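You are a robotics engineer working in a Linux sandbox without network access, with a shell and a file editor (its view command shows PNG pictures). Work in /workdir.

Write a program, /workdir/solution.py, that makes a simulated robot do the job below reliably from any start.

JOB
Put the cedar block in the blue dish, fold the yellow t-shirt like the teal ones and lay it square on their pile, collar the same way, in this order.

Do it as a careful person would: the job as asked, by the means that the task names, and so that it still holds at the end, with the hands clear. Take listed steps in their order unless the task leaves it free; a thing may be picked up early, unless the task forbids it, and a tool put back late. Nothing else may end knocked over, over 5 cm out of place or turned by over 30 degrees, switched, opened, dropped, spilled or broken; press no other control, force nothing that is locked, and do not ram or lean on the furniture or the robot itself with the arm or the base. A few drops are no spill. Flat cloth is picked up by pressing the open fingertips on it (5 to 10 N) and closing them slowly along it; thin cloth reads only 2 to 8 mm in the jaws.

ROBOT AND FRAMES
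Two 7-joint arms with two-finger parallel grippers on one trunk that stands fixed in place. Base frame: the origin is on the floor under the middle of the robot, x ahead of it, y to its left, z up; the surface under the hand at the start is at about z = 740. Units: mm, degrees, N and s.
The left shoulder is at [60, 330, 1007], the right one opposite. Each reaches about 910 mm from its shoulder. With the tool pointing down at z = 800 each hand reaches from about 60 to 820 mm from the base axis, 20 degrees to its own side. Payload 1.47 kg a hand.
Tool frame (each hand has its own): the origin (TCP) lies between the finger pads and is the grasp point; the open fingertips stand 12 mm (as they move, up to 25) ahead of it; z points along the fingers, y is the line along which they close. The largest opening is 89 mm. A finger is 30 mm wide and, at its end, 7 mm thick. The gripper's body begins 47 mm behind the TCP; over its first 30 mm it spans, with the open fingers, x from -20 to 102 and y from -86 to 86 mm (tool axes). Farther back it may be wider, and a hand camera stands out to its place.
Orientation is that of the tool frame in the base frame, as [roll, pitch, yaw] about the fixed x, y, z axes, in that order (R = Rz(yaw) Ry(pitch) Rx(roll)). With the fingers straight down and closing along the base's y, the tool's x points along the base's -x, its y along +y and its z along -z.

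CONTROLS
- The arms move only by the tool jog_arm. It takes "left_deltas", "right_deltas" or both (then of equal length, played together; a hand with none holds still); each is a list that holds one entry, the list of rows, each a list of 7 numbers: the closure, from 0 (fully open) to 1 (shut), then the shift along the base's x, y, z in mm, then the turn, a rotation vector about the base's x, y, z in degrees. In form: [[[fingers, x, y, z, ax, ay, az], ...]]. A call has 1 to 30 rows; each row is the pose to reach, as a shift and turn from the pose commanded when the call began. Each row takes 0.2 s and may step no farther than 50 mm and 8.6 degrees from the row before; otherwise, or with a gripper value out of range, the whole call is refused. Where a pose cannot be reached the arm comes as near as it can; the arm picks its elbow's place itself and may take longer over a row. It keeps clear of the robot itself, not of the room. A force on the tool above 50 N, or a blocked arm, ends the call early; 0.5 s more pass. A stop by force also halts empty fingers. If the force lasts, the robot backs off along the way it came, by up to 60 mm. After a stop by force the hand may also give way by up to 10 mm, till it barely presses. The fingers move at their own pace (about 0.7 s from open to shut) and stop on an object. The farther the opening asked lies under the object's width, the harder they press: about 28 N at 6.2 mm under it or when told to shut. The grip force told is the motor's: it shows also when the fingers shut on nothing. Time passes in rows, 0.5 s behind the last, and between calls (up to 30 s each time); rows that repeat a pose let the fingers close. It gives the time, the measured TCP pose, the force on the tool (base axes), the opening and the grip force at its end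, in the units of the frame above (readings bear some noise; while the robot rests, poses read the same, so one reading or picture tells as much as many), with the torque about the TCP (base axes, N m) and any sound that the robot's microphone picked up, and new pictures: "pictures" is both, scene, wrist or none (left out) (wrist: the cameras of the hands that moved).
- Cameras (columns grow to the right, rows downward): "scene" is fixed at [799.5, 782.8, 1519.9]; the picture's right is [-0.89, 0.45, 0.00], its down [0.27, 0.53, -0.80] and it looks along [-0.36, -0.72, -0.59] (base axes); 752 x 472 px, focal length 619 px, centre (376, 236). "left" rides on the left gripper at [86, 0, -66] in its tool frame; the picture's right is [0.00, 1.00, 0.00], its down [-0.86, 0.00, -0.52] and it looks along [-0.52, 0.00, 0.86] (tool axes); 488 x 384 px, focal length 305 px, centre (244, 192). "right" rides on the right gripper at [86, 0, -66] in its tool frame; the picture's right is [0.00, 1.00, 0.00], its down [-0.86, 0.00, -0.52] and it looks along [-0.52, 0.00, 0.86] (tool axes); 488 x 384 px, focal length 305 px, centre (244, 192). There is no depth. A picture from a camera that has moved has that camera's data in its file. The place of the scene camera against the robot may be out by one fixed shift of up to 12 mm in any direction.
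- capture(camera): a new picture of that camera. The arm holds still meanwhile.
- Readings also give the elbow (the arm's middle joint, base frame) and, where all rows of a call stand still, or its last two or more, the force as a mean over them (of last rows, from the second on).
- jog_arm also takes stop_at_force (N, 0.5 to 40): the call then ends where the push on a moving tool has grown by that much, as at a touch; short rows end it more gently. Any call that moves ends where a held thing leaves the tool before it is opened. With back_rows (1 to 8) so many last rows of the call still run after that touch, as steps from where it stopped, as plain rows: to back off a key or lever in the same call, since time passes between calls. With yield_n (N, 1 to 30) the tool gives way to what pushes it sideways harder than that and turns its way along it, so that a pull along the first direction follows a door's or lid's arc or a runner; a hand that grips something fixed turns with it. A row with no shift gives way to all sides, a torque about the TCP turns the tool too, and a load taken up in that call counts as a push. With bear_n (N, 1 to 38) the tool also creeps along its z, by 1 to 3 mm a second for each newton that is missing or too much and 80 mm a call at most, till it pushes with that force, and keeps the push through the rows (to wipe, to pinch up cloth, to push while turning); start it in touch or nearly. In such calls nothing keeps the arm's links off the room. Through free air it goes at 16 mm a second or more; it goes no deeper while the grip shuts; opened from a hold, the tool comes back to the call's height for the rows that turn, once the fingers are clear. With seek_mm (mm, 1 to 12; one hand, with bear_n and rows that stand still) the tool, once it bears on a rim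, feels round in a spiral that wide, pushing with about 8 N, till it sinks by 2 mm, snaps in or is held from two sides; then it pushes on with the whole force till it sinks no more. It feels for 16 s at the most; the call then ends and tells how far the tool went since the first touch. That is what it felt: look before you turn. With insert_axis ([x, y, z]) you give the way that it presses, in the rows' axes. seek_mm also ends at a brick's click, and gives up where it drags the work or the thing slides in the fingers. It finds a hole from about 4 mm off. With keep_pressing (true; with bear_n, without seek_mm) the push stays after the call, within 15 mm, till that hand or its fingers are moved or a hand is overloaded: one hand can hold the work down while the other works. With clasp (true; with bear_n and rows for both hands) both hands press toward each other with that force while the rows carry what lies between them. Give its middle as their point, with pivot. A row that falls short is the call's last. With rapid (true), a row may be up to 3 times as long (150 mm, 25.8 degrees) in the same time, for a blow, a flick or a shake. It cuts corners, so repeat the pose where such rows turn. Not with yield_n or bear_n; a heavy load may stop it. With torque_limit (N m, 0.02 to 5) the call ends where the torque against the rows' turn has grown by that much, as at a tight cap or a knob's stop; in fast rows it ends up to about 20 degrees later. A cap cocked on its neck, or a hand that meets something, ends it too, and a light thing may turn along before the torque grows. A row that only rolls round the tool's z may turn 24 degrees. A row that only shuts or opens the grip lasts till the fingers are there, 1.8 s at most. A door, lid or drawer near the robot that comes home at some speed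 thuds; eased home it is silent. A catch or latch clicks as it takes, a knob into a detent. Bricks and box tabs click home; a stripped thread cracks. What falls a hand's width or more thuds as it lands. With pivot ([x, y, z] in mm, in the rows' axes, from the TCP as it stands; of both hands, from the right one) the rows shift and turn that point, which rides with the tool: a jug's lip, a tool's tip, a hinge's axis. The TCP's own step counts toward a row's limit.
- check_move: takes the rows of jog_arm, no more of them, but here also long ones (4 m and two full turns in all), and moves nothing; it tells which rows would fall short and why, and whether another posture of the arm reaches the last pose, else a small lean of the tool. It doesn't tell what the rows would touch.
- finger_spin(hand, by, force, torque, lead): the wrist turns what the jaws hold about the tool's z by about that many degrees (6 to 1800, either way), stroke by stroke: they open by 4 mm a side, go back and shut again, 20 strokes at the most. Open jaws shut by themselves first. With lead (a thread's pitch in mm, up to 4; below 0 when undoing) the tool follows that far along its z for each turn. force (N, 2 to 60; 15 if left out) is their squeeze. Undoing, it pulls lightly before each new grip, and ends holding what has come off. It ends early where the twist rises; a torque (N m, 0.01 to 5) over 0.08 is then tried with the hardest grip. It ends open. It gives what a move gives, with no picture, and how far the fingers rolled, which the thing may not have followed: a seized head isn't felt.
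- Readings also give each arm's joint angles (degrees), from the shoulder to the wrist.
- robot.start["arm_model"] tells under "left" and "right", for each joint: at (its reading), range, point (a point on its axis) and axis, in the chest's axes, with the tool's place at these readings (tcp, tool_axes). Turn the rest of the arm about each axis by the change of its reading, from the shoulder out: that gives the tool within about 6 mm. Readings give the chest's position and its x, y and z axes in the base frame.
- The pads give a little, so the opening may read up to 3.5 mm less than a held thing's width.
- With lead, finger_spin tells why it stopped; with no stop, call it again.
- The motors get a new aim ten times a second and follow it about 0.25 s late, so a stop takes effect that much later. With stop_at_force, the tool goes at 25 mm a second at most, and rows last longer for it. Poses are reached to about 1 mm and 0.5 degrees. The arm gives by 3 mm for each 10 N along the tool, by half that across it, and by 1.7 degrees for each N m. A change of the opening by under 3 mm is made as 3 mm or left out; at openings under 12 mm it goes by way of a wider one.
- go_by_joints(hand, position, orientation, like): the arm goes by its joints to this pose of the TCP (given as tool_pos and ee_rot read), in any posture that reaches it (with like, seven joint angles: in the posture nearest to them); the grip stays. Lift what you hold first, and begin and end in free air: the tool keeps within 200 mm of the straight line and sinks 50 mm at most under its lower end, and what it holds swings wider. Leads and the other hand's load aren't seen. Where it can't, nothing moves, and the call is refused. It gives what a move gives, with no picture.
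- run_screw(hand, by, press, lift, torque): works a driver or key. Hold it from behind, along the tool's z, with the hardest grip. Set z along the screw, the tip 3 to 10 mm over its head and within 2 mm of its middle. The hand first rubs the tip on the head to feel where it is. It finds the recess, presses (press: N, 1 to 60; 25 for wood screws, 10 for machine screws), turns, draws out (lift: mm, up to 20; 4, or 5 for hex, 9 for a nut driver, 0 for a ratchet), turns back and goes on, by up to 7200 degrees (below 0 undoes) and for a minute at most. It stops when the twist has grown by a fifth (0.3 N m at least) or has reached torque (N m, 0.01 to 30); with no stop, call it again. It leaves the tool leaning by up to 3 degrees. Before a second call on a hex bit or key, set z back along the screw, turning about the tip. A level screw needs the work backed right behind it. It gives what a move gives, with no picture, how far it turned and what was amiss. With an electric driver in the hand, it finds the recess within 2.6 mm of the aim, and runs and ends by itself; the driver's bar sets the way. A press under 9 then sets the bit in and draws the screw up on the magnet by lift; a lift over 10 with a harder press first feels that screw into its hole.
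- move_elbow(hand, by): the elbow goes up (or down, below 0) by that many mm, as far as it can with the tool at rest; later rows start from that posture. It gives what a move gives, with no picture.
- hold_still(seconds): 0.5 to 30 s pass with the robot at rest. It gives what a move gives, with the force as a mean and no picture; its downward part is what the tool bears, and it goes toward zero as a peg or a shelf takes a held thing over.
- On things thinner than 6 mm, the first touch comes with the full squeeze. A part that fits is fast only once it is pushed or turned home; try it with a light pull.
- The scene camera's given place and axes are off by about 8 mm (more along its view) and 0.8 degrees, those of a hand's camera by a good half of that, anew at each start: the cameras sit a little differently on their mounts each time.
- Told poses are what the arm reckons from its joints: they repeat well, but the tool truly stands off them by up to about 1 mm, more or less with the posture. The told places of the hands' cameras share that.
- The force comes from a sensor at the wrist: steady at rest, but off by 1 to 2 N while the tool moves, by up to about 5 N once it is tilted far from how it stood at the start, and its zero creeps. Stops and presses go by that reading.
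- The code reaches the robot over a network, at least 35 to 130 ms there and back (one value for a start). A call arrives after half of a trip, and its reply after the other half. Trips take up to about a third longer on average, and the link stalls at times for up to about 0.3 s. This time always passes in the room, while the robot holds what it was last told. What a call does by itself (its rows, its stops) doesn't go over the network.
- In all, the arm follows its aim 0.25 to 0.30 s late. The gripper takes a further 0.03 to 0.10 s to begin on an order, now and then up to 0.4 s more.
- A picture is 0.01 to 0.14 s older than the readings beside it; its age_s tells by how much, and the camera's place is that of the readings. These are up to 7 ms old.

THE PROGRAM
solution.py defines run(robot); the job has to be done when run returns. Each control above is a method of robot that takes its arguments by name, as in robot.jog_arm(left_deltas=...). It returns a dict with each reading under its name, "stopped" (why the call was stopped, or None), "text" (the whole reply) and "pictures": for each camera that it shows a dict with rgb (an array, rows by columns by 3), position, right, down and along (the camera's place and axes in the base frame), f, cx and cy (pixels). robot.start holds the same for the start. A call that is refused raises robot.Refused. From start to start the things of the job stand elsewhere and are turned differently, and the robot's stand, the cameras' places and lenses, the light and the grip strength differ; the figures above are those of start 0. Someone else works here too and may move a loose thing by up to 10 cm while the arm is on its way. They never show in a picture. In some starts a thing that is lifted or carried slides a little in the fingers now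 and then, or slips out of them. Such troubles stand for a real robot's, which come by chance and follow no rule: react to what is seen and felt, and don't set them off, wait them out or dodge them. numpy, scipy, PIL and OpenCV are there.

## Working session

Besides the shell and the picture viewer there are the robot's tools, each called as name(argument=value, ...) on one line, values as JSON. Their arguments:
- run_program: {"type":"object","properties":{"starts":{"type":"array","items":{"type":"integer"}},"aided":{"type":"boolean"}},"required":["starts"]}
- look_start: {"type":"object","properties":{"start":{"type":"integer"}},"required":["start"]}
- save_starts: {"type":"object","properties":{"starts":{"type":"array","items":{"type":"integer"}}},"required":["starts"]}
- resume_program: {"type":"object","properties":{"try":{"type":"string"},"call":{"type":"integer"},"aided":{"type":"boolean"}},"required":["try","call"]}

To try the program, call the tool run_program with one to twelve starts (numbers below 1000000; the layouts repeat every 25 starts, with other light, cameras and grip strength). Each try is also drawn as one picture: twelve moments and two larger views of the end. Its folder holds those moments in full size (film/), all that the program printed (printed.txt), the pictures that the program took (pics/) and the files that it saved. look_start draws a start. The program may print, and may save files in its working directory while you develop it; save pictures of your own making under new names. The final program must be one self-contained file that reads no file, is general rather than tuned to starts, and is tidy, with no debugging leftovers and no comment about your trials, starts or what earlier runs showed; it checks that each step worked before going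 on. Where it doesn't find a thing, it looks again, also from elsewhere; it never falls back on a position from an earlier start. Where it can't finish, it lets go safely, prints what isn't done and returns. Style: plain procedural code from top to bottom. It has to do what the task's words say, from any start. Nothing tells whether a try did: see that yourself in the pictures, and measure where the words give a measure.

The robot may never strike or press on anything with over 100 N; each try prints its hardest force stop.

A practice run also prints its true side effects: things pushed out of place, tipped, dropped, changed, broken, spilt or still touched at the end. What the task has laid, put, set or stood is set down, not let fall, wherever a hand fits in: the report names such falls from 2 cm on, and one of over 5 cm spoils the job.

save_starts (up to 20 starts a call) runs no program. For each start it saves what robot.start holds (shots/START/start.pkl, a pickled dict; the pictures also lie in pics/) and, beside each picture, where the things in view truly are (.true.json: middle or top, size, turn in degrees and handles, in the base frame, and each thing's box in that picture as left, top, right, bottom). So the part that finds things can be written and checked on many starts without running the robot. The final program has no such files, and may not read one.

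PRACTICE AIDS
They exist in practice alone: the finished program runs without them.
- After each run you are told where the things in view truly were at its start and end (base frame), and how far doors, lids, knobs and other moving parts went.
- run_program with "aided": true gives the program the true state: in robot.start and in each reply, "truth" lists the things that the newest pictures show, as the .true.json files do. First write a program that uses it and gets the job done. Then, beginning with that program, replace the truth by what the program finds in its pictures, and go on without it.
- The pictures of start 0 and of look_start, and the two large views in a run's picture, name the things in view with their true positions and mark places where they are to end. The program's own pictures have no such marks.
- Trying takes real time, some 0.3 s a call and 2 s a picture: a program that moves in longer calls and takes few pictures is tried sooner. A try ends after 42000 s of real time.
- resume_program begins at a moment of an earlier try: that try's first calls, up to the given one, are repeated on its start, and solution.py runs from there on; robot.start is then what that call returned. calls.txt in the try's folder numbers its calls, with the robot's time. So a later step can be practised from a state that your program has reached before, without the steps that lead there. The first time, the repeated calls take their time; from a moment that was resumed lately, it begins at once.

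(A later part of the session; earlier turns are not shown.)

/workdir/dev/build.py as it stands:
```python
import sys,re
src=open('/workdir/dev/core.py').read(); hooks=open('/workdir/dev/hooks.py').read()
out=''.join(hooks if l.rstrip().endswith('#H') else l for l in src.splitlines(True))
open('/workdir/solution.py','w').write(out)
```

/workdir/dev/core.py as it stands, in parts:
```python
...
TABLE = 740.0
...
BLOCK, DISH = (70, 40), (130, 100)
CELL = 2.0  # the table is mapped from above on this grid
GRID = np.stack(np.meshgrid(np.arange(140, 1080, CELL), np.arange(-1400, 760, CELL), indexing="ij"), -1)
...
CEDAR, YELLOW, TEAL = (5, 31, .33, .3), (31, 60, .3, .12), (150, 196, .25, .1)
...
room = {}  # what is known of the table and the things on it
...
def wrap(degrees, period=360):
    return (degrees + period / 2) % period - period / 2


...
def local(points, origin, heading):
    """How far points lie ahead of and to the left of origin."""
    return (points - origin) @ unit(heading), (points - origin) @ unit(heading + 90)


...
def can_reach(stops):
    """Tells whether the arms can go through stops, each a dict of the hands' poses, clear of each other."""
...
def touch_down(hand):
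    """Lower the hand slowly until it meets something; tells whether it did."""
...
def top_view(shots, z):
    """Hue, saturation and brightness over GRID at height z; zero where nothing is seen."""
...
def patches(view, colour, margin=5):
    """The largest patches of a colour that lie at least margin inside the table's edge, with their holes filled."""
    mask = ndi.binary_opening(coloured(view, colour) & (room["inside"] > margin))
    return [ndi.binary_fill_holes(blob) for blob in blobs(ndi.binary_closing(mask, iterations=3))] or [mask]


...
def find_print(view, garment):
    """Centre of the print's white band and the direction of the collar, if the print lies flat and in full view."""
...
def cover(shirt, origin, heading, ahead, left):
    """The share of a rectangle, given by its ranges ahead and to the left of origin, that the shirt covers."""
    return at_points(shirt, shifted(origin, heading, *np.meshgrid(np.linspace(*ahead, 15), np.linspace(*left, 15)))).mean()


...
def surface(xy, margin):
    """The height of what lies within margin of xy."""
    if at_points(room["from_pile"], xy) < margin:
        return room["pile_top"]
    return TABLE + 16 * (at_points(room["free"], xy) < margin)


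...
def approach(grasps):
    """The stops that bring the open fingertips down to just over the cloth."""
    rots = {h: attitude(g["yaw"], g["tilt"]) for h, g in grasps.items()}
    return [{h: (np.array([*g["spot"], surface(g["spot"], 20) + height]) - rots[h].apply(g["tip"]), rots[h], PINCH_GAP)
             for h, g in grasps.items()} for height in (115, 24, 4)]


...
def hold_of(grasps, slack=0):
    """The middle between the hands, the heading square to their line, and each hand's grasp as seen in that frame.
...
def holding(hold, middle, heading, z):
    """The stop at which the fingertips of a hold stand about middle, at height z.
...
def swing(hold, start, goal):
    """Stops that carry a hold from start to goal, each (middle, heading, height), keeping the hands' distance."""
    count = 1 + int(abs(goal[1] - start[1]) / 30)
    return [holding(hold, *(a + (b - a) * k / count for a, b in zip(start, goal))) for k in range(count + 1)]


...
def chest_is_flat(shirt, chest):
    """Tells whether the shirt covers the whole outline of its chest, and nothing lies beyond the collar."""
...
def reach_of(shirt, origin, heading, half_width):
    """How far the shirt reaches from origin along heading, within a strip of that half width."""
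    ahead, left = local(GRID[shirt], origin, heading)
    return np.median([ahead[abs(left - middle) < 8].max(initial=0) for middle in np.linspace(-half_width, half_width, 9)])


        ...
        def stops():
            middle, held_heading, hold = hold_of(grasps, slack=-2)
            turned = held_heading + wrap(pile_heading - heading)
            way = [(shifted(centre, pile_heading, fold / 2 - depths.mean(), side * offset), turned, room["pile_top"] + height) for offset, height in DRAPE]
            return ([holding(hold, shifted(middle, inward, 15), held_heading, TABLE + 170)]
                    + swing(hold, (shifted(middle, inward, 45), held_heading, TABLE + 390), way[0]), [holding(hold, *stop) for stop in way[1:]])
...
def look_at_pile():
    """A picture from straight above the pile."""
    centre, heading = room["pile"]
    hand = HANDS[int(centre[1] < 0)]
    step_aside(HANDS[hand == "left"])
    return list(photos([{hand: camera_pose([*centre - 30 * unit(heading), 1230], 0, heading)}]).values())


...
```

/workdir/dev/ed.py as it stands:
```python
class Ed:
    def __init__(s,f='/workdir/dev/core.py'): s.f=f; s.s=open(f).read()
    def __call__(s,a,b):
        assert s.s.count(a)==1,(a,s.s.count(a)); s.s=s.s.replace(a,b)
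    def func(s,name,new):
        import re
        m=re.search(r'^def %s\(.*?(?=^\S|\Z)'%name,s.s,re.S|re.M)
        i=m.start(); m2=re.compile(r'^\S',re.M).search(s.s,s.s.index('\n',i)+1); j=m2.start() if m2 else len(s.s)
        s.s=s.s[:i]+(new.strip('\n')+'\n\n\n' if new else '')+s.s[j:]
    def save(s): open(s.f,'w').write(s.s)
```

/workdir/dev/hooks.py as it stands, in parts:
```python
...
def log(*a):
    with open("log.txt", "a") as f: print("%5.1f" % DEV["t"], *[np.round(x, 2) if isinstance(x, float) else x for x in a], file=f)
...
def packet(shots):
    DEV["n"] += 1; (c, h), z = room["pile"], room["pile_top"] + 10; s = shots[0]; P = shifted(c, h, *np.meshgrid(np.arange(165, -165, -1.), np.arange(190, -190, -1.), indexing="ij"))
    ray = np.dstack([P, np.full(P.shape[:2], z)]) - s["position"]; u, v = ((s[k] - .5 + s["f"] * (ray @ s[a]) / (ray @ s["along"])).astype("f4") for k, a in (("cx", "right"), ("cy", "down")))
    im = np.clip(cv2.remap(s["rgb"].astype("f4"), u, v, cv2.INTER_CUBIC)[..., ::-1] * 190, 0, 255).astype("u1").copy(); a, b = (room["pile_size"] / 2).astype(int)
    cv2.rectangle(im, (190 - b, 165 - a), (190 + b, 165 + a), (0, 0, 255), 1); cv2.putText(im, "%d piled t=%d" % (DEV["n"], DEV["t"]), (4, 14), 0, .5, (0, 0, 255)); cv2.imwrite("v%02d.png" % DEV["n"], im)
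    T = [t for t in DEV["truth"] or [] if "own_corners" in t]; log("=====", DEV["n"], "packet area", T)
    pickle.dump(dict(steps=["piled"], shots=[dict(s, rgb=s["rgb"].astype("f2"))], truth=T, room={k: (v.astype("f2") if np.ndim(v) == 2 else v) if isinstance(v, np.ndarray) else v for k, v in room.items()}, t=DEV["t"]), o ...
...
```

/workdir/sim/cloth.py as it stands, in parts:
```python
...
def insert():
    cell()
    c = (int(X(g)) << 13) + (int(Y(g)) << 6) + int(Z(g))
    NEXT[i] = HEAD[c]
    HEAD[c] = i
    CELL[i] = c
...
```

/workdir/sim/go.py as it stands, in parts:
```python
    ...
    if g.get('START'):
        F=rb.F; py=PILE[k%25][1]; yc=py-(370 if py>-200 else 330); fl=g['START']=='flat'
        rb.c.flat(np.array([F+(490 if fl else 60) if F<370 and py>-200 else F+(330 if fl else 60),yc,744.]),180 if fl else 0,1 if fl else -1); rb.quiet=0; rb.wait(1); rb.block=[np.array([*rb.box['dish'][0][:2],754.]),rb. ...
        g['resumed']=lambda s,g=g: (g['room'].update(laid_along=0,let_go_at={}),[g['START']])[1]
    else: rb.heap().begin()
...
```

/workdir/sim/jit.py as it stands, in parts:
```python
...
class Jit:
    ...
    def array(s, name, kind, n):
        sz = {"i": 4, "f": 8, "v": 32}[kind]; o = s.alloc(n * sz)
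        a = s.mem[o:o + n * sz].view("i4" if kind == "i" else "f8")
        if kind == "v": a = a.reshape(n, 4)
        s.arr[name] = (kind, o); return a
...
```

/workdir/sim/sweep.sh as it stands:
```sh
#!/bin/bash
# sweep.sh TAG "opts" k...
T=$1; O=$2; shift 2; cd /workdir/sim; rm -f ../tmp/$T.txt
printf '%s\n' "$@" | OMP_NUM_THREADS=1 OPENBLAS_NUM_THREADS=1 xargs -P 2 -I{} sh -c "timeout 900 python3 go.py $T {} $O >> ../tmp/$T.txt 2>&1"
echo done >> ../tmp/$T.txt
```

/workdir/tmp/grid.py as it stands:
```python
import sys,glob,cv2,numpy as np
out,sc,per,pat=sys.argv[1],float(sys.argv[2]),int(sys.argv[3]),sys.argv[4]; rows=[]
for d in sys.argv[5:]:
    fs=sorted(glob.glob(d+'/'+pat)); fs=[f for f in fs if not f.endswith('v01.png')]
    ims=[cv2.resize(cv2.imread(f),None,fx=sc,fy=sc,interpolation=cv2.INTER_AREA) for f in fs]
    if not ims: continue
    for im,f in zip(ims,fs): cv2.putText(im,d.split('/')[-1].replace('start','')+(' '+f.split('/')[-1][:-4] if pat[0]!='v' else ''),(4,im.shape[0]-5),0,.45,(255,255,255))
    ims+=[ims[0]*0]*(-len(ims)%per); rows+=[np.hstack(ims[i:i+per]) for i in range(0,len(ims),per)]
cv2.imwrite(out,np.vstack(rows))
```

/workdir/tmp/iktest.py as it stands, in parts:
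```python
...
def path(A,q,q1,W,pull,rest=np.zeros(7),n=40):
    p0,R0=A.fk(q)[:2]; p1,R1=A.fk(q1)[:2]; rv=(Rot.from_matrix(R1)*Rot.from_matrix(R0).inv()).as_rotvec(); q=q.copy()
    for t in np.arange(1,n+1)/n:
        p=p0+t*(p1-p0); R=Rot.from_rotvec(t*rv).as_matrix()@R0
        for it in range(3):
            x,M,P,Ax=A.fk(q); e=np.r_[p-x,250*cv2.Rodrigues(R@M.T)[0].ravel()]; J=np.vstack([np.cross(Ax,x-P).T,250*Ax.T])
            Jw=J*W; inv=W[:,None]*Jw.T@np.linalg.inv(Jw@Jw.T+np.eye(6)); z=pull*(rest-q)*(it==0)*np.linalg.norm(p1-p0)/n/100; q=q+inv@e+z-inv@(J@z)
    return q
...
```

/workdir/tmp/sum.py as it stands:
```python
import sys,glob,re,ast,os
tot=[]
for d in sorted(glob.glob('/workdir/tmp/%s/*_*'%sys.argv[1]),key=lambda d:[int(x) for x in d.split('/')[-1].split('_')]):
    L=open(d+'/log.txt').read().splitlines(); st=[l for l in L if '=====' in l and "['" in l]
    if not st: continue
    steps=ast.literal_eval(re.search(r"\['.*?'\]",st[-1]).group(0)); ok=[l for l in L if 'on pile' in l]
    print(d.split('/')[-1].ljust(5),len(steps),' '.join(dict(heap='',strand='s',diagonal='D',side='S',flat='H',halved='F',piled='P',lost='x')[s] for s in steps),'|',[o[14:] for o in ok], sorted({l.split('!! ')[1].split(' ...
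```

View /workdir/tmp/o.png

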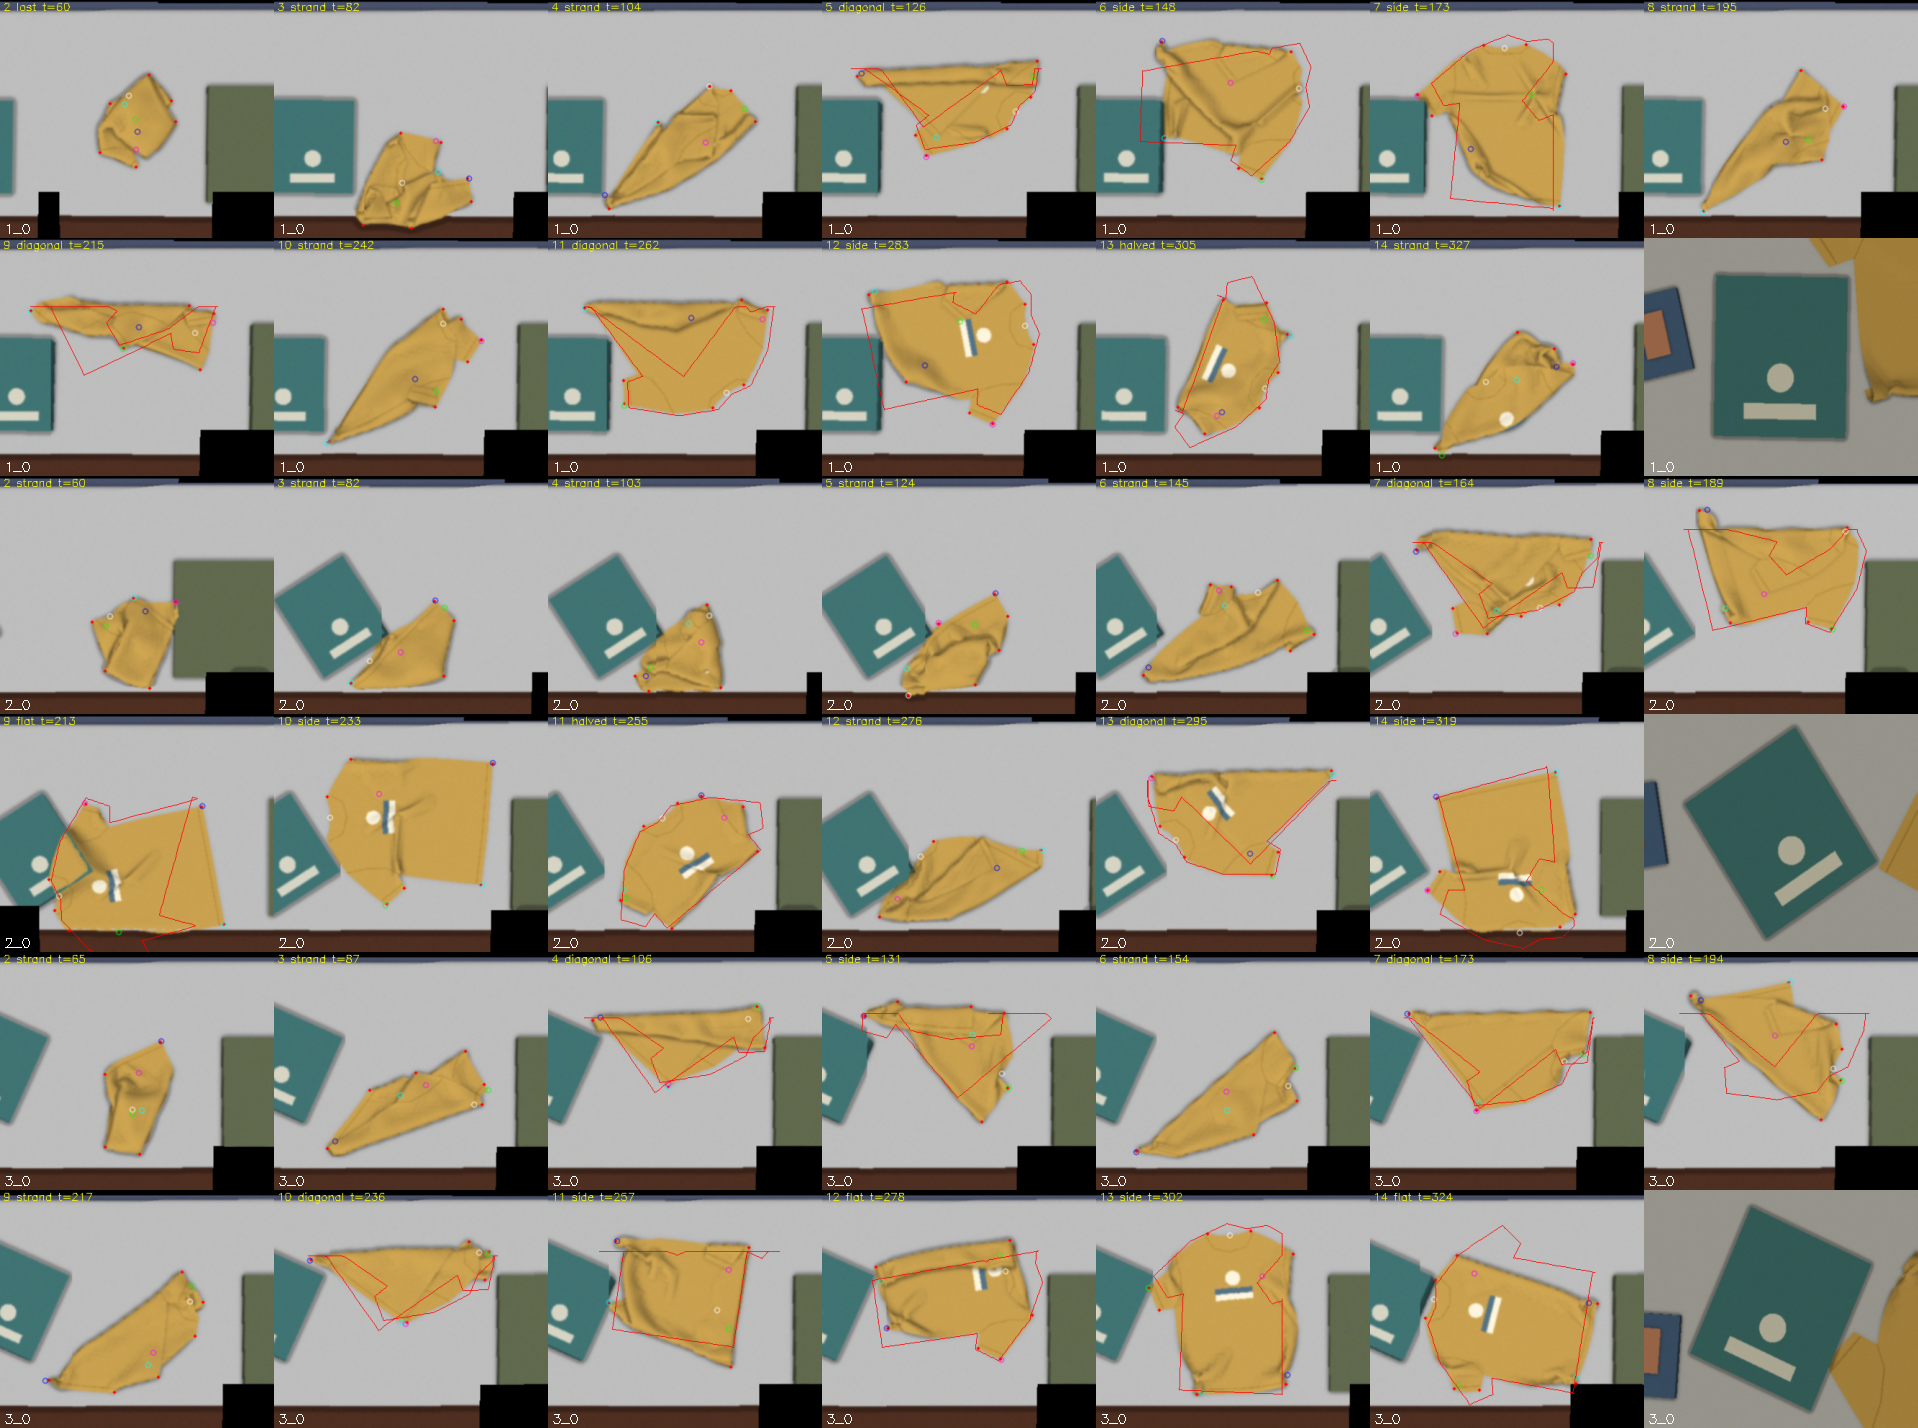

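```bash
cd /workdir; cat > tmp/e.py <<'EOF'
import sys; sys.path.insert(0,'/workdir/dev')
from ed import Ed
e=Ed()
e.func('lies_square','''
def lies_square():
    """Tells whether the shirt lies folded on the pile: chest up, collar the same way, its edges at the pile's."""
    shots = look_at_pile()
    centre, heading = room["pile"]
    view = top_view(shots, room["pile_top"] + 12)
    shirt = patches(view, YELLOW)[0]
    chest = find_print(view, shirt)
    edges = np.array([reach_of(shirt, centre, heading + turn, 75) for turn in (0, 90, 180, 270)])
    sticking_out = np.array([local(GRID[shirt], centre, heading + turn)[0].max(initial=0) for turn in (0, 90, 180, 270)]) - edges
    filled = cover(shirt, centre, heading, (15 - edges[2], edges[0] - 25), (15 - edges[3], edges[1] - 15))
    off = edges - np.tile(FOLDED, 2) / 2
    log("on pile", "off", off.round(), "out", sticking_out.round(), round(filled, 2), chest and np.round([*local(chest[0], *room["pile"]), wrap(chest[1] - heading)])) #D
    packet(shots) #D
    return (chest is not None and abs(wrap(chest[1] - heading)) < 9 and abs(local(chest[0], centre, heading)[1] - (off[1] - off[3]) / 2) < 16
            and abs(off).max() < 21 and abs(off[:2] + off[2:]).max() < 23 and sticking_out.max() < 14 and filled > .98)
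''')
e('BLOCK, DISH = (70, 40), (130, 100)','BLOCK, DISH, FOLDED = (70, 40), (130, 100), (238, 210)')
e('''    lift = swing(hold, (middle, held_heading, TABLE + 150), (shifted''','''    rise = 150 if len(hold) > 1 else 330
    lift = swing(hold, (middle, held_heading, TABLE + rise), (shifted''')
e('''    view = top_view(shots, TABLE + 5)
    shirt = patches(view, YELLOW, -70)[0]''','''    view = top_view(shots, room["shirt_z"])
    shirt = patches(view, YELLOW, -70)[0]''')
e('''        y = room["shirt_y"]
''','''        y = room["shirt_y"]
        room["shirt_z"] = room["pile_top"] + 12 if steps[-1] == "piled" else TABLE + 5
''')
e('''    if smooth and last == "halved":''','''    smooth = smooth and last != "piled"
    if smooth and last == "halved":''')
e('''    smooth = chest and chest_is_flat(shirt, chest)
    smooth = smooth and last != "piled"
''','''    smooth = last != "piled" and chest and chest_is_flat(shirt, chest)
''')
e('MOST_STEPS = 14','MOST_STEPS = 12')
e.save()
EOF
python3 tmp/e.py; timeout 300 sim/sweep.sh D "" 0 5; python3 tmp/sum.py D; cat tmp/D.txt | cut -c1-300; python3 dev/build.py; nohup sim/sweep.sh E "MOST_STEPS=24" $(seq 0 24) $(for k in $(seq 0 24); do echo $k:1; done) > /dev/null 2>&1 &
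```

```text
0_0   12  s s D S s D S S H F P | ['off [-13.  17. -12. -12.] out [ 4.  1. 11.  8.] 1.0 [-62.   8.   6.]'] ['left body low', 'left presses hard']
5_0   7  s s D S H F | ['off [-21.  12.  12.   3.] out [11.  2. 12.  5.] 1.0 [-84.  10.  -5.]'] ['right near wall']
5 t 214 active 85 real 74 8 packet  ['on pile off [-21.  12.  12.   3.] out [11.  2. 12.  5.] 1.0 [-84.  10.  -5.]'] ('TRUE', [-138, 110, -116, 119, 770, 810], [85, -4], [-80, 9]) ['right near wall']
The shirt does not lie folded on the pile.
0 t 312 active 138 real 109 13 ['heap', 'strand', 'strand', 'diagonal', 'side', 'strand', 'diagonal', 'side', 'side', 'flat', 'halved', 'piled']  ['on pile off [-13.  17. -12. -12.] out [ 4.  1. 11.  8.] 1.0 [-62.   8.   6.]'] ('TRUE', [-256, -36, -366, -1, 741, 781], [-140, -189], [-182, -128]) ['l
done
```

```bash
cd /workdir; grep -n -B6 -A3 '!!' tmp/D/0_0/log.txt | cut -c1-220 | sed 's/np.float64//g; s/array//g' | head -70;  grep -A30 'drape way' tmp/D/5_0/log.txt | cut -c1-220 | sed 's/np.float64//g; s/array//g'; python3 tmp/grid.py tmp/o.png 0.72 7 'v*.png' tmp/D/0_0 tmp/D/5_0
```

```text
68- 86.6       | l [394, -62, 768] w39.9 f[0, 0, 0] q[3, 39, 49, 116, -42, 45, 8] r [554, -482, 768] w39.9 f[0, 0, 0] q[-4, 27, -13, 117, 10, 37, 43] 
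69- 89.0       | l [395, -62, 766] w8.0 f[0, 0, 7] q[3, 39, 49, 116, -42, 45, 8] r [555, -482, 766] w4.0 f[0, 0, 7] q[-4, 27, -13, 117, 10, 37, 43] 
70- 89.0 plan 19.2 [ 404. -272.] -10 -1 360
71- 92.0       | l [402, -43, 1122] w8.0 f[0, -1, -1] q[-22, 17, 84, 87, -20, 88, -39] r [328, -487, 1122] w4.0 f[0, 1, -1] q[-11, -29, -13, 117, -7, 95, 75] 
72- 93.6       | l [406, -22, 1123] w8.0 f[0, -2, -1] q[-36, 14, 93, 91, -17, 87, -43] r [324, -508, 1123] w4.0 f[0, 2, -1] q[-12, -27, -15, 115, -8, 95, 72] force
73- 93.6 taut 449 492 524 True
74: 93.6 !! left body low: part 2 [704. -67. 799.]
75- 97.5       | l [788, -90, 775] w8.0 f[0, -1, 0] q[14, 81, 41, 42, -63, 31, -45] r [717, -573, 780] w4.0 f[0, 2, 0] q[-15, 65, -11, 47, 10, 70, 74] 
76- 99.2       | l [769, -80, 838] w44.8 f[0, 0, 0] q[8, 68, 41, 59, -64, 31, -39] r [719, -573, 850] w44.8 f[0, 0, 0] q[-15, 58, -12, 48, 10, 74, 74] 
77-103.0       | l [448, 107, 1297] w88.7 f[0, 0, 0] q[-27, -31, 42, 93, 11, 77, 17] r [448, -303, 1297] w88.7 f[0, 0, 0] q[12, -33, -4, 105, -7, 74, 9] 
--
149-189.8 pick [ 467 -170] [ 499. -418.] [ 506. -430.]
150-189.8 pick [  52 -155] [531.  -4.] [546. -28.]
151-189.8 check 3 every row is in reach
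152-189.8 side cost 102 held 7 drop 396 ((67.57077864226663), ([ 404., -224.]), 0, -1, (396.1565716435127))
153-189.8 check 10 every row is in reach
154-189.8 pinch {'left': (([775., -46.]), -58, (32.)), 'right': (([ 818., -406.]), -51, (22.))}
155:189.8 !! left presses hard: 46 N at [773. -44. 795.]
156-193.7       | l [773, -44, 801] w39.9 f[0, 0, 124] q[3, 80, 50, 49, -40, 39, -25] r [820, -407, 771] w39.9 f[0, 0, 0] q[1, 66, -6, 52, -14, 48, 58] 
157-193.7 SHORT 14 of 16 30 
158-194.5       | l [773, -44, 771] w39.9 f[0, 0, 225] q[5, 84, 49, 46, -40, 37, -26] r [820, -407, 770] w39.9 f[0, 0, 0] q[1, 66, -6, 52, -14, 48, 58] 
191.5 drape way 4 1 ['right', 'left']
191.5 check 12 every row is in reach
191.5 pinch {'right': (([ 565., -166.]), -22, (0.)), 'left': (([ 410., -110.]), -22, 24)}
194.9       | l [411, -111, 771] w39.9 f[0, 0, 0] q[-78, -40, 136, 122, 44, 13, 6] r [565, -166, 768] w39.9 f[0, 0, 0] q[38, 30, -21, 114, 17, 39, 28] 
197.2       | l [413, -111, 770] w8.0 f[1, -1, 6] q[-78, -40, 136, 122, 44, 13, 5] r [565, -167, 766] w8.0 f[-1, 0, 7] q[38, 30, -21, 114, 17, 39, 28] 
202.0       | l [407, 228, 1175] w8.0 f[2, -1, -1] q[-95, 66, 139, 122, -31, 80, 29] r [550, 145, 1172] w8.0 f[-2, 1, 0] q[44, 32, -7, 48, 14, 79, 64] 
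206.5       | l [430, 283, 822] w8.0 f[1, -1, 0] q[-107, 66, 85, 154, -65, 36, 13] r [573, 201, 819] w8.0 f[-1, 1, 0] q[48, 50, -6, 75, 21, 36, 56] 
208.2       | l [422, 300, 886] w44.8 f[0, 0, 0] q[-116, 70, 101, 154, -53, 48, 9] r [568, 189, 886] w44.8 f[0, 0, 0] q[49, 42, -7, 78, 20, 42, 57] 
212.4       | l [422, 300, 886] w44.8 f[0, 0, 0] q[-116, 70, 101, 154, -53, 48, 9] r [390, -528, 1249] w88.7 f[0, 0, 0] q[33, -50, -36, 108, -27, 82, -4] 
214.4       | l [412, 182, 1129] w88.7 f[0, 0, 0] q[-107, 53, 149, 135, -40, 66, 32] r [390, -528, 1249] w88.7 f[0, 0, 0] q[33, -50, -36, 108, -27, 82, -4] 
214.4 print [403. 197.] -27.8 sun 50 0 band [ 19. 103.] 1900 1264
214.4 on pile off [-21.  12.  12.   3.] out [11.  2. 12.  5.] 1.0 [-84.  10.  -5.]
214.4 ===== 8 packet area [{'own_corners': [[544.0, 74.0, 783.0], [601.0, 166.0, 783.0], [439.0, 159.0, 785.0], [447.0, 193.0, 783.0]], 'neck': [555.0, 118.0, 786.0]}]
214.4 end [{'own_corners': [[544.0, 74.0, 783.0], [601.0, 166.0, 783.0], [439.0, 159.0, 785.0], [447.0, 193.0, 783.0]], 'neck': [555.0, 118.0, 786.0]}]
```

View /workdir/tmp/o.png

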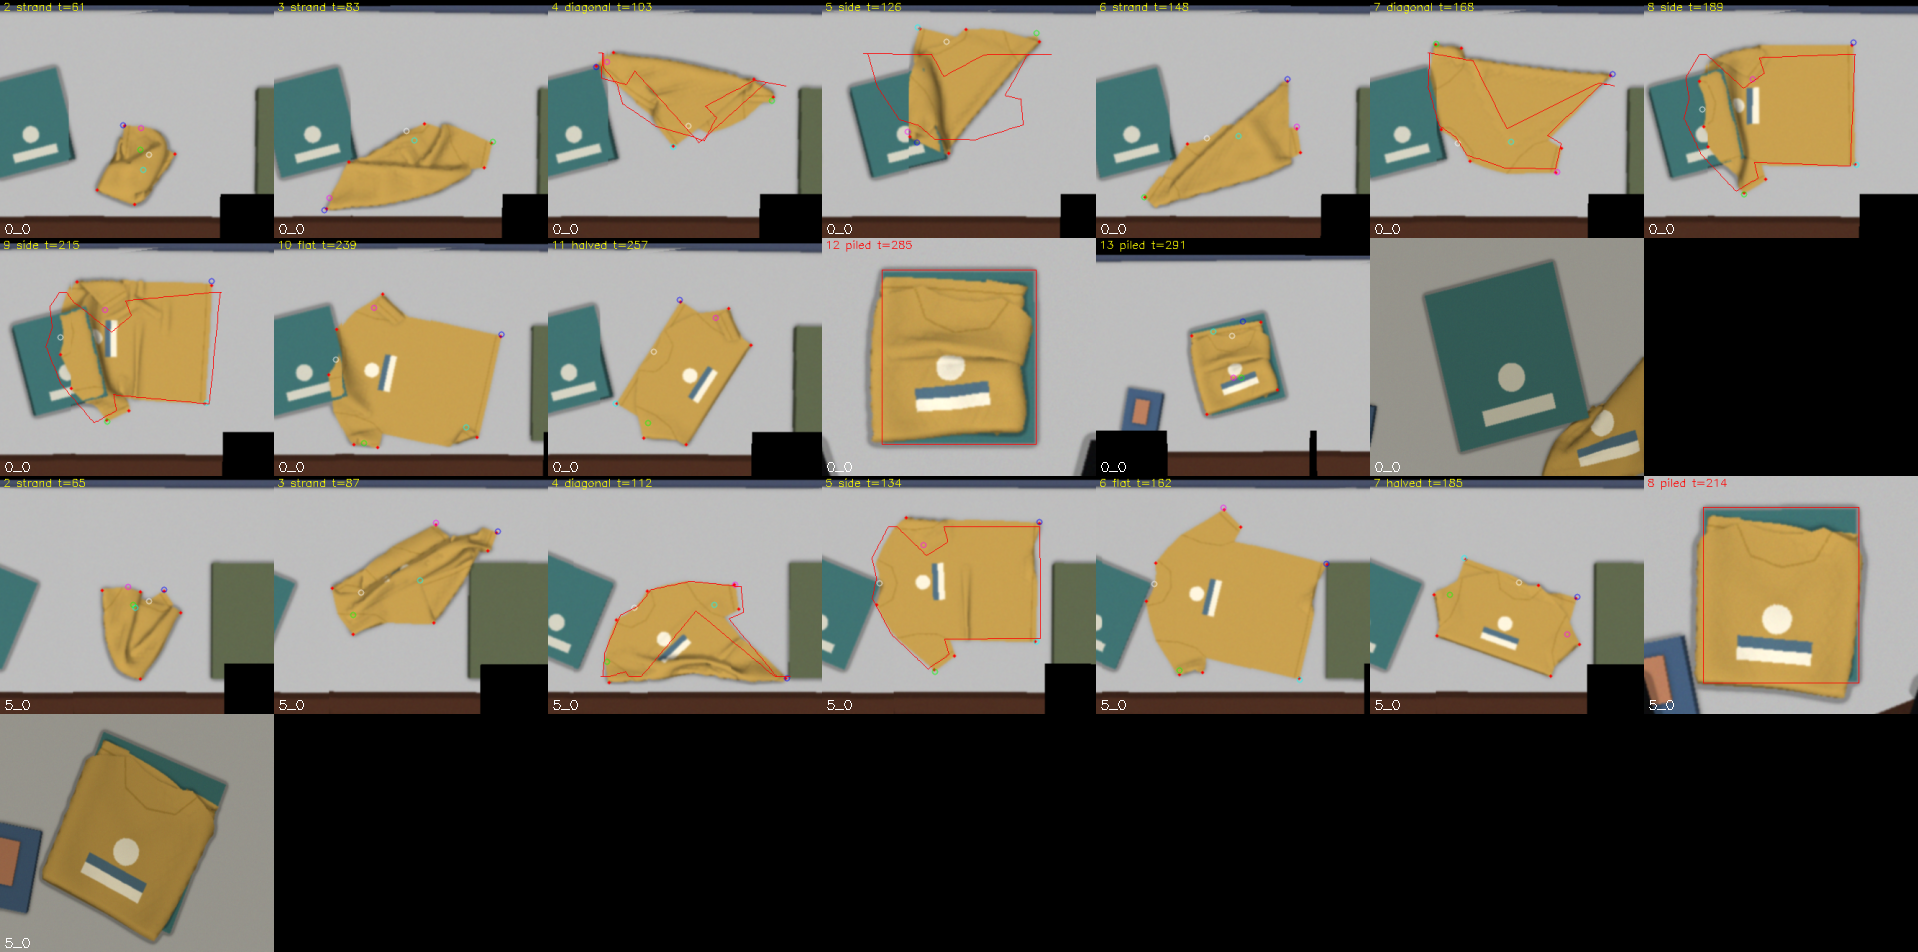

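```bash
cd /workdir; pkill -f sweep.sh; pkill xargs; pkill -f go.py; cat > tmp/e.py <<'EOF'
import sys; sys.path.insert(0,'/workdir/dev')
from ed import Ed
e=Ed()
e('surface(g["spot"], 20) + height','surface(g["spot"], 50) + height')
e('''            # The finger on the other hand's side stays put''','''            if surface(grasps[hand]["spot"], 50) > surface(grasps[hand]["spot"], -10):
                touch_down(hand)
            # The finger on the other hand's side stays put''')
e('''    if at_points(room["from_pile"], xy) < margin:''','''    if at_points(room["from_pile"], xy) < margin:''')
e('def holding(hold, middle, heading, z):','def holding(hold, middle, heading, z):')
e('lean = 24 * np.sign(g["left"])','lean = g["lean"] * np.sign(g["left"])')
e('def hold_of(grasps, slack=0):','def hold_of(grasps, slack=0, lean=24):')
e('''tilt=min(g["tilt"], 35) * away, tip=g["tip"])''','''tilt=min(g["tilt"], 35) * away, tip=g["tip"], lean=lean)''')
e('g["left"]), 40) + 16','g["left"]), 65) + 16')
e('''        def stops():
            middle, held_heading, hold = hold_of(grasps, slack=-2)''','''        def stops(lean):
            middle, held_heading, hold = hold_of(grasps, -2, lean)''')
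e('''        if not can_reach(approach(grasps) + sum(stops(), [])):
            continue''','''        lean = next((lean for lean in (0, 10, 20) if can_reach(approach(grasps) + sum(stops(lean), []))), None)
        if lean is None:
            continue''')
e('lift, drape = stops()','lift, drape = stops(lean)')
e('from_pile=ndi.distance_transform_edt(~pile) * CELL)','from_pile=distance_from(pile))')
e('''taken = (room["from_pile"] == 0) |''','''taken = (room["from_pile"] <= 0) |''')
e('''(ndi.distance_transform_edt(~taken) - ndi.distance_transform_edt(taken)) * CELL''','distance_from(taken)')
e('''def at_points(''','''def distance_from(mask):
    """A chart of the distance from a mask, negative inside it."""
    return (ndi.distance_transform_edt(~mask) - ndi.distance_transform_edt(mask)) * CELL


def at_points(''')
e('6 * np.maximum(0, 20 - room["from_pile"])','6 * np.clip(20 - room["from_pile"], 0, 40)')
e.save()
EOF
python3 tmp/e.py; timeout 400 sim/sweep.sh D "START='flat' MOST_STEPS=2" 0 5 1 3 8 9 ; cat tmp/D.txt | cut -c1-300
```

```text
Traceback (most recent call last):
  File "/workdir/sim/go.py", line 13, in <module>
    for o in opts: exec(o,g,None) if not o.startswith('rb.') else exec(o)
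                   ~~~~^^^^^^^^^^
  File "<string>", line 1, in <module>
NameError: name 'flat' is not defined. Did you mean: 'float'?
Traceback (most recent call last):
  File "/workdir/sim/go.py", line 13, in <module>
    for o in opts: exec(o,g,None) if not o.startswith('rb.') else exec(o)
                   ~~~~^^^^^^^^^^
  File "<string>", line 1, in <module>
NameError: name 'flat' is not defined. Did you mean: 'float'?
Traceback (most recent call last):
  File "/workdir/sim/go.py", line 13, in <module>
    for o in opts: exec(o,g,None) if not o.startswith('rb.') else exec(o)
                   ~~~~^^^^^^^^^^
  File "<string>", line 1, in <module>
NameError: name 'flat' is not defined. Did you mean: 'float'?
Traceback (most recent call last):
  File "/workdir/sim/go.py", line 13, in <module>
    for o in opts: exec(o,g,None) if not o.startswith('rb.') else exec(o)
                   ~~~~^^^^^^^^^^
  File "<string>", line 1, in <module>
NameError: name 'flat' is not defined. Did you mean: 'float'?
Traceback (most recent call last):
  File "/workdir/sim/go.py", line 13, in <module>
    for o in opts: exec(o,g,None) if not o.startswith('rb.') else exec(o)
                   ~~~~^^^^^^^^^^
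  File "<string>", line 1, in <module>
NameError: name 'flat' is not defined. Did you mean: 'float'?
Traceback (most recent call last):
  File "/workdir/sim/go.py", line 13, in <module>
    for o in opts: exec(o,g,None) if not o.startswith('rb.') else exec(o)
                   ~~~~^^^^^^^^^^
  File "<string>", line 1, in <module>
NameError: name 'flat' is not defined. Did you mean: 'float'?
done
```

```bash
cd /workdir; sed -i "s/fl=g\['START'\]=='flat'/fl=True/; s/\[g\['START'\]\])\[1\]/['flat'])[1]/" sim/go.py; timeout 400 sim/sweep.sh D "START=1 MOST_STEPS=2" 0 5 1 3 8 9 ; cat tmp/D.txt | cut -c1-300
```

```text
5 t 67 active 21 real 20 3 packet  ['on pile off [-15.   9.   5.   5.] out [7. 1. 3. 3.] 1.0 [-76.  -1.  -1.]'] ('TRUE', [-125, 111, -112, 114, 779, 812], [95, -5], [-72, -1]) []
0 t 67 active 22 real 21 3 packet  ['on pile off [-11.  16.   1.  -3.] out [0. 1. 3. 4.] 1.0 [-72.   3.   0.]'] ('TRUE', [-121, 111, -106, 124, 771, 805], [98, 3], [-69, 2]) []
1 t 69 active 22 real 20 3 packet  ['on pile off [-9. 12. -3. -2.] out [1. 3. 5. 5.] 1.0 [-70.   1.   2.]'] ('TRUE', [-120, 113, -107, 121, 775, 805], [99, 6], [-67, 0]) []
3 t 67 active 21 real 22 3 packet  ['on pile off [-16.   7.   5.   6.] out [4. 0. 4. 1.] 1.0 [-76.  -6.  -0.]'] ('TRUE', [-125, 107, -111, 114, 781, 807], [93, -6], [-73, -4]) []
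8 t 72 active 22 real 22 3 packet  ['on pile off [-8. 12. -4.  0.] out [4. 1. 5. 5.] 1.0 [-68.  -6.   3.]'] ('TRUE', [-118, 117, -112, 119, 777, 819], [103, 3], [-64, -5]) []
9 t 68 active 27 real 24 3 packet  ['on pile off [-13.  15.   3.   3.] out [2. 1. 3. 0.] 1.0 [-74.   3.   0.]'] ('TRUE', [-123, 110, -107, 121, 774, 808], [96, 5], [-71, 2]) []
done
```

```bash
cd /workdir; python3 dev/build.py; cp dev/core.py dev/core_r12.py; nohup sim/sweep.sh E "MOST_STEPS=24" $(seq 0 24) $(for k in $(seq 0 24); do echo $k:1; done) > /dev/null 2>&1 &
```

```text
(no output)
```

run_program(starts=[20,8,9,17,3,0], aided=true)

```text
start 20: the program ran to its end; ended at 406 s after 160 calls; force stops 0; side effects: none; picture: runs/012_start20/film.png
truly, at the start (base frame, mm): cedar block middle [633.0, 77.0, 791.0], turned -79.0 degrees; blue dish top [433.0, 311.0, 744.0], turned 86.0 degrees; yellow t-shirt middle [676.0, -392.0, 775.0], its own corners (two of the hem, then the upper outer ends) [[672.0, -312.0, 742.0], [698.0, -385.0, 741.0], [580.0, -419.0, 741.0], [742.0, -325.0, 743.0]], the middle of its top edge [634.0, -490.0, 742.0], 17% lying open; folded teal t-shirt middle [627.0, 75.0, 771.0], turned -90.0 degrees; blue dish middle [433.0, 311.0, 749.0], turned 176.0 degrees; folded teal t-shirt middle [636.0, 78.0, 750.0], turned -93.0 degrees
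truly, at the end (base frame, mm): cedar block middle [434.0, 307.0, 754.0], turned -5.0 degrees; blue dish top [433.0, 311.0, 744.0], turned 86.0 degrees; yellow t-shirt middle [602.0, -273.0, 745.0], its own corners (two of the hem, then the upper outer ends) [[432.0, -501.0, 742.0], [711.0, -529.0, 742.0], [696.0, -141.0, 741.0], [360.0, -137.0, 744.0]], the middle of its top edge [630.0, -61.0, 742.0], 82% lying open; folded teal t-shirt middle [627.0, 75.0, 771.0], turned -90.0 degrees; folded teal t-shirt middle [636.0, 78.0, 750.0], turned -93.0 degrees; folded green shorts middle [499.0, -728.0, 748.0], turned -91.0 degrees
The shirt does not lie folded on the pile.

start 8: the program ran to its end; ended at 418 s after 152 calls; force stops 0; side effects: none; picture: runs/012_start8/film.png
truly, at the start (base frame, mm): cedar block middle [564.0, 0.0, 791.0], turned -84.0 degrees; blue dish top [510.0, 228.0, 744.0], turned 69.0 degrees; yellow t-shirt middle [696.0, -486.0, 775.0], its own corners (two of the hem, then the upper outer ends) [[673.0, -408.0, 742.0], [716.0, -474.0, 741.0], [608.0, -534.0, 741.0], [745.0, -404.0, 743.0]], the middle of its top edge [677.0, -590.0, 742.0], 17% lying open; folded teal t-shirt middle [558.0, -3.0, 771.0], turned -94.0 degrees; folded teal t-shirt middle [568.0, -4.0, 750.0], turned -97.0 degrees; blue dish middle [510.0, 228.0, 749.0], turned 159.0 degrees
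truly, at the end (base frame, mm): cedar block middle [517.0, 227.0, 754.0], turned -21.0 degrees; blue dish top [510.0, 228.0, 744.0], turned 69.0 degrees; yellow t-shirt middle [409.0, -249.0, 755.0], its own corners (two of the hem, then the upper outer ends) [[534.0, -427.0, 742.0], [441.0, -435.0, 743.0], [445.0, -213.0, 773.0], [508.0, -291.0, 751.0]], the middle of its top edge [370.0, -56.0, 742.0], 34% lying open; folded teal t-shirt middle [568.0, 10.0, 771.0], turned -93.0 degrees; folded teal t-shirt middle [569.0, -1.0, 750.0], turned -97.0 degrees; blue dish middle [510.0, 228.0, 749.0], turned 159.0 degrees
The shirt does not lie folded on the pile.

start 9: the program ran to its end; ended at 368 s after 135 calls; force stops 0; side effects: none; picture: runs/012_start9/film.png
truly, at the start (base frame, mm): cedar block middle [551.0, 85.0, 791.0], turned -84.0 degrees; blue dish top [648.0, 281.0, 744.0], turned 93.0 degrees; yellow t-shirt middle [635.0, -459.0, 775.0], its own corners (two of the hem, then the upper outer ends) [[614.0, -381.0, 742.0], [655.0, -448.0, 741.0], [545.0, -504.0, 741.0], [686.0, -379.0, 743.0]], the middle of its top edge [613.0, -563.0, 742.0], 17% lying open; folded teal t-shirt middle [545.0, 83.0, 771.0], turned -95.0 degrees; folded teal t-shirt middle [554.0, 81.0, 750.0], turned -98.0 degrees
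truly, at the end (base frame, mm): cedar block middle [651.0, 282.0, 754.0], turned 2.0 degrees; blue dish top [648.0, 281.0, 744.0], turned 93.0 degrees; yellow t-shirt middle [542.0, -251.0, 748.0], its own corners (two of the hem, then the upper outer ends) [[581.0, -73.0, 742.0], [694.0, -376.0, 753.0], [636.0, -436.0, 741.0], [490.0, -45.0, 750.0]], the middle of its top edge [656.0, -183.0, 742.0], 49% lying open; folded teal t-shirt middle [545.0, 83.0, 771.0], turned -95.0 degrees; folded teal t-shirt middle [554.0, 81.0, 750.0], turned -98.0 degrees
The shirt does not lie folded on the pile.

start 17: the program ran to its end; ended at 385 s after 186 calls; force stops 0; side effects: none; picture: runs/012_start17/film.png
truly, at the start (base frame, mm): cedar block middle [721.0, -96.0, 791.0], turned -81.0 degrees; blue dish top [733.0, 93.0, 744.0], turned 91.0 degrees; yellow t-shirt middle [797.0, -485.0, 775.0], its own corners (two of the hem, then the upper outer ends) [[787.0, -404.0, 742.0], [818.0, -476.0, 741.0], [702.0, -518.0, 741.0], [858.0, -412.0, 743.0]], the middle of its top edge [761.0, -585.0, 742.0], 17% lying open
truly, at the end (base frame, mm): cedar block middle [738.0, 97.0, 754.0], turned 1.0 degrees; blue dish top [733.0, 93.0, 744.0], turned 91.0 degrees; yellow t-shirt middle [518.0, -235.0, 754.0], its own corners (two of the hem, then the upper outer ends) [[513.0, -469.0, 747.0], [437.0, -325.0, 745.0], [462.0, -12.0, 762.0], [574.0, -424.0, 741.0]], the middle of its top edge [602.0, -174.0, 748.0], 37% lying open; folded teal t-shirt middle [716.0, -93.0, 771.0], turned -93.0 degrees; folded teal t-shirt middle [725.0, -96.0, 750.0], turned -95.0 degrees; blue dish middle [733.0, 93.0, 749.0], turned -179.0 degrees
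The shirt does not lie folded on the pile.

start 3: the program ran to its end; ended at 400 s after 149 calls; force stops 0; side effects: none; picture: runs/012_start3/film.png
truly, at the start (base frame, mm): cedar block middle [597.0, 60.0, 791.0], turned -103.0 degrees; blue dish top [519.0, 282.0, 744.0], turned 86.0 degrees; yellow t-shirt middle [700.0, -471.0, 775.0], its own corners (two of the hem, then the upper outer ends) [[723.0, -393.0, 742.0], [723.0, -471.0, 741.0], [600.0, -464.0, 741.0], [785.0, -429.0, 743.0]], the middle of its top edge [628.0, -549.0, 742.0], 17% lying open; folded teal t-shirt middle [591.0, 59.0, 771.0], turned -114.0 degrees; folded teal t-shirt middle [601.0, 64.0, 750.0], turned -117.0 degrees; blue dish middle [519.0, 282.0, 749.0], turned 176.0 degrees
truly, at the end (base frame, mm): cedar block middle [518.0, 281.0, 754.0], turned 175.0 degrees; blue dish top [519.0, 282.0, 744.0], turned 86.0 degrees; yellow t-shirt middle [442.0, -222.0, 747.0], its own corners (two of the hem, then the upper outer ends) [[586.0, -141.0, 755.0], [348.0, 75.0, 750.0], [641.0, -140.0, 752.0], [390.0, -437.0, 747.0]], the middle of its top edge [514.0, -392.0, 742.0], 57% lying open; folded teal t-shirt middle [591.0, 59.0, 771.0], turned -114.0 degrees; folded teal t-shirt middle [601.0, 64.0, 750.0], turned -117.0 degrees; blue dish middle [519.0, 282.0, 749.0], turned 176.0 degrees
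The shirt does not lie folded on the pile.

start 0: the program ran to its end; ended at 387 s after 138 calls; force stops 0; side effects: none; picture: runs/012_start0/film.png
truly, at the start (base frame, mm): cedar block middle [618.0, 11.0, 791.0], turned -66.0 degrees; blue dish top [479.0, 289.0, 744.0], turned 80.0 degrees; yellow t-shirt middle [624.0, -431.0, 775.0], its own corners (two of the hem, then the upper outer ends) [[647.0, -354.0, 742.0], [647.0, -432.0, 741.0], [524.0, -423.0, 741.0], [709.0, -390.0, 743.0]], the middle of its top edge [551.0, -508.0, 742.0], 17% lying open; blue dish middle [479.0, 289.0, 749.0], turned 170.0 degrees
truly, at the end (base frame, mm): cedar block middle [481.0, 289.0, 754.0], turned -11.0 degrees; blue dish top [479.0, 289.0, 744.0], turned 80.0 degrees; yellow t-shirt middle [547.0, -389.0, 747.0], its own corners (two of the hem, then the upper outer ends) [[808.0, -398.0, 746.0], [696.0, -202.0, 752.0], [398.0, -271.0, 741.0], [531.0, -586.0, 749.0]], the middle of its top edge [369.0, -479.0, 742.0], 79% lying open; folded teal t-shirt middle [613.0, 7.0, 771.0], turned -76.0 degrees; folded teal t-shirt middle [624.0, 20.0, 750.0], turned -79.0 degrees; folded green shorts middle [549.0, -778.0, 748.0], turned -91.0 degrees
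The shirt does not lie folded on the pile.
```

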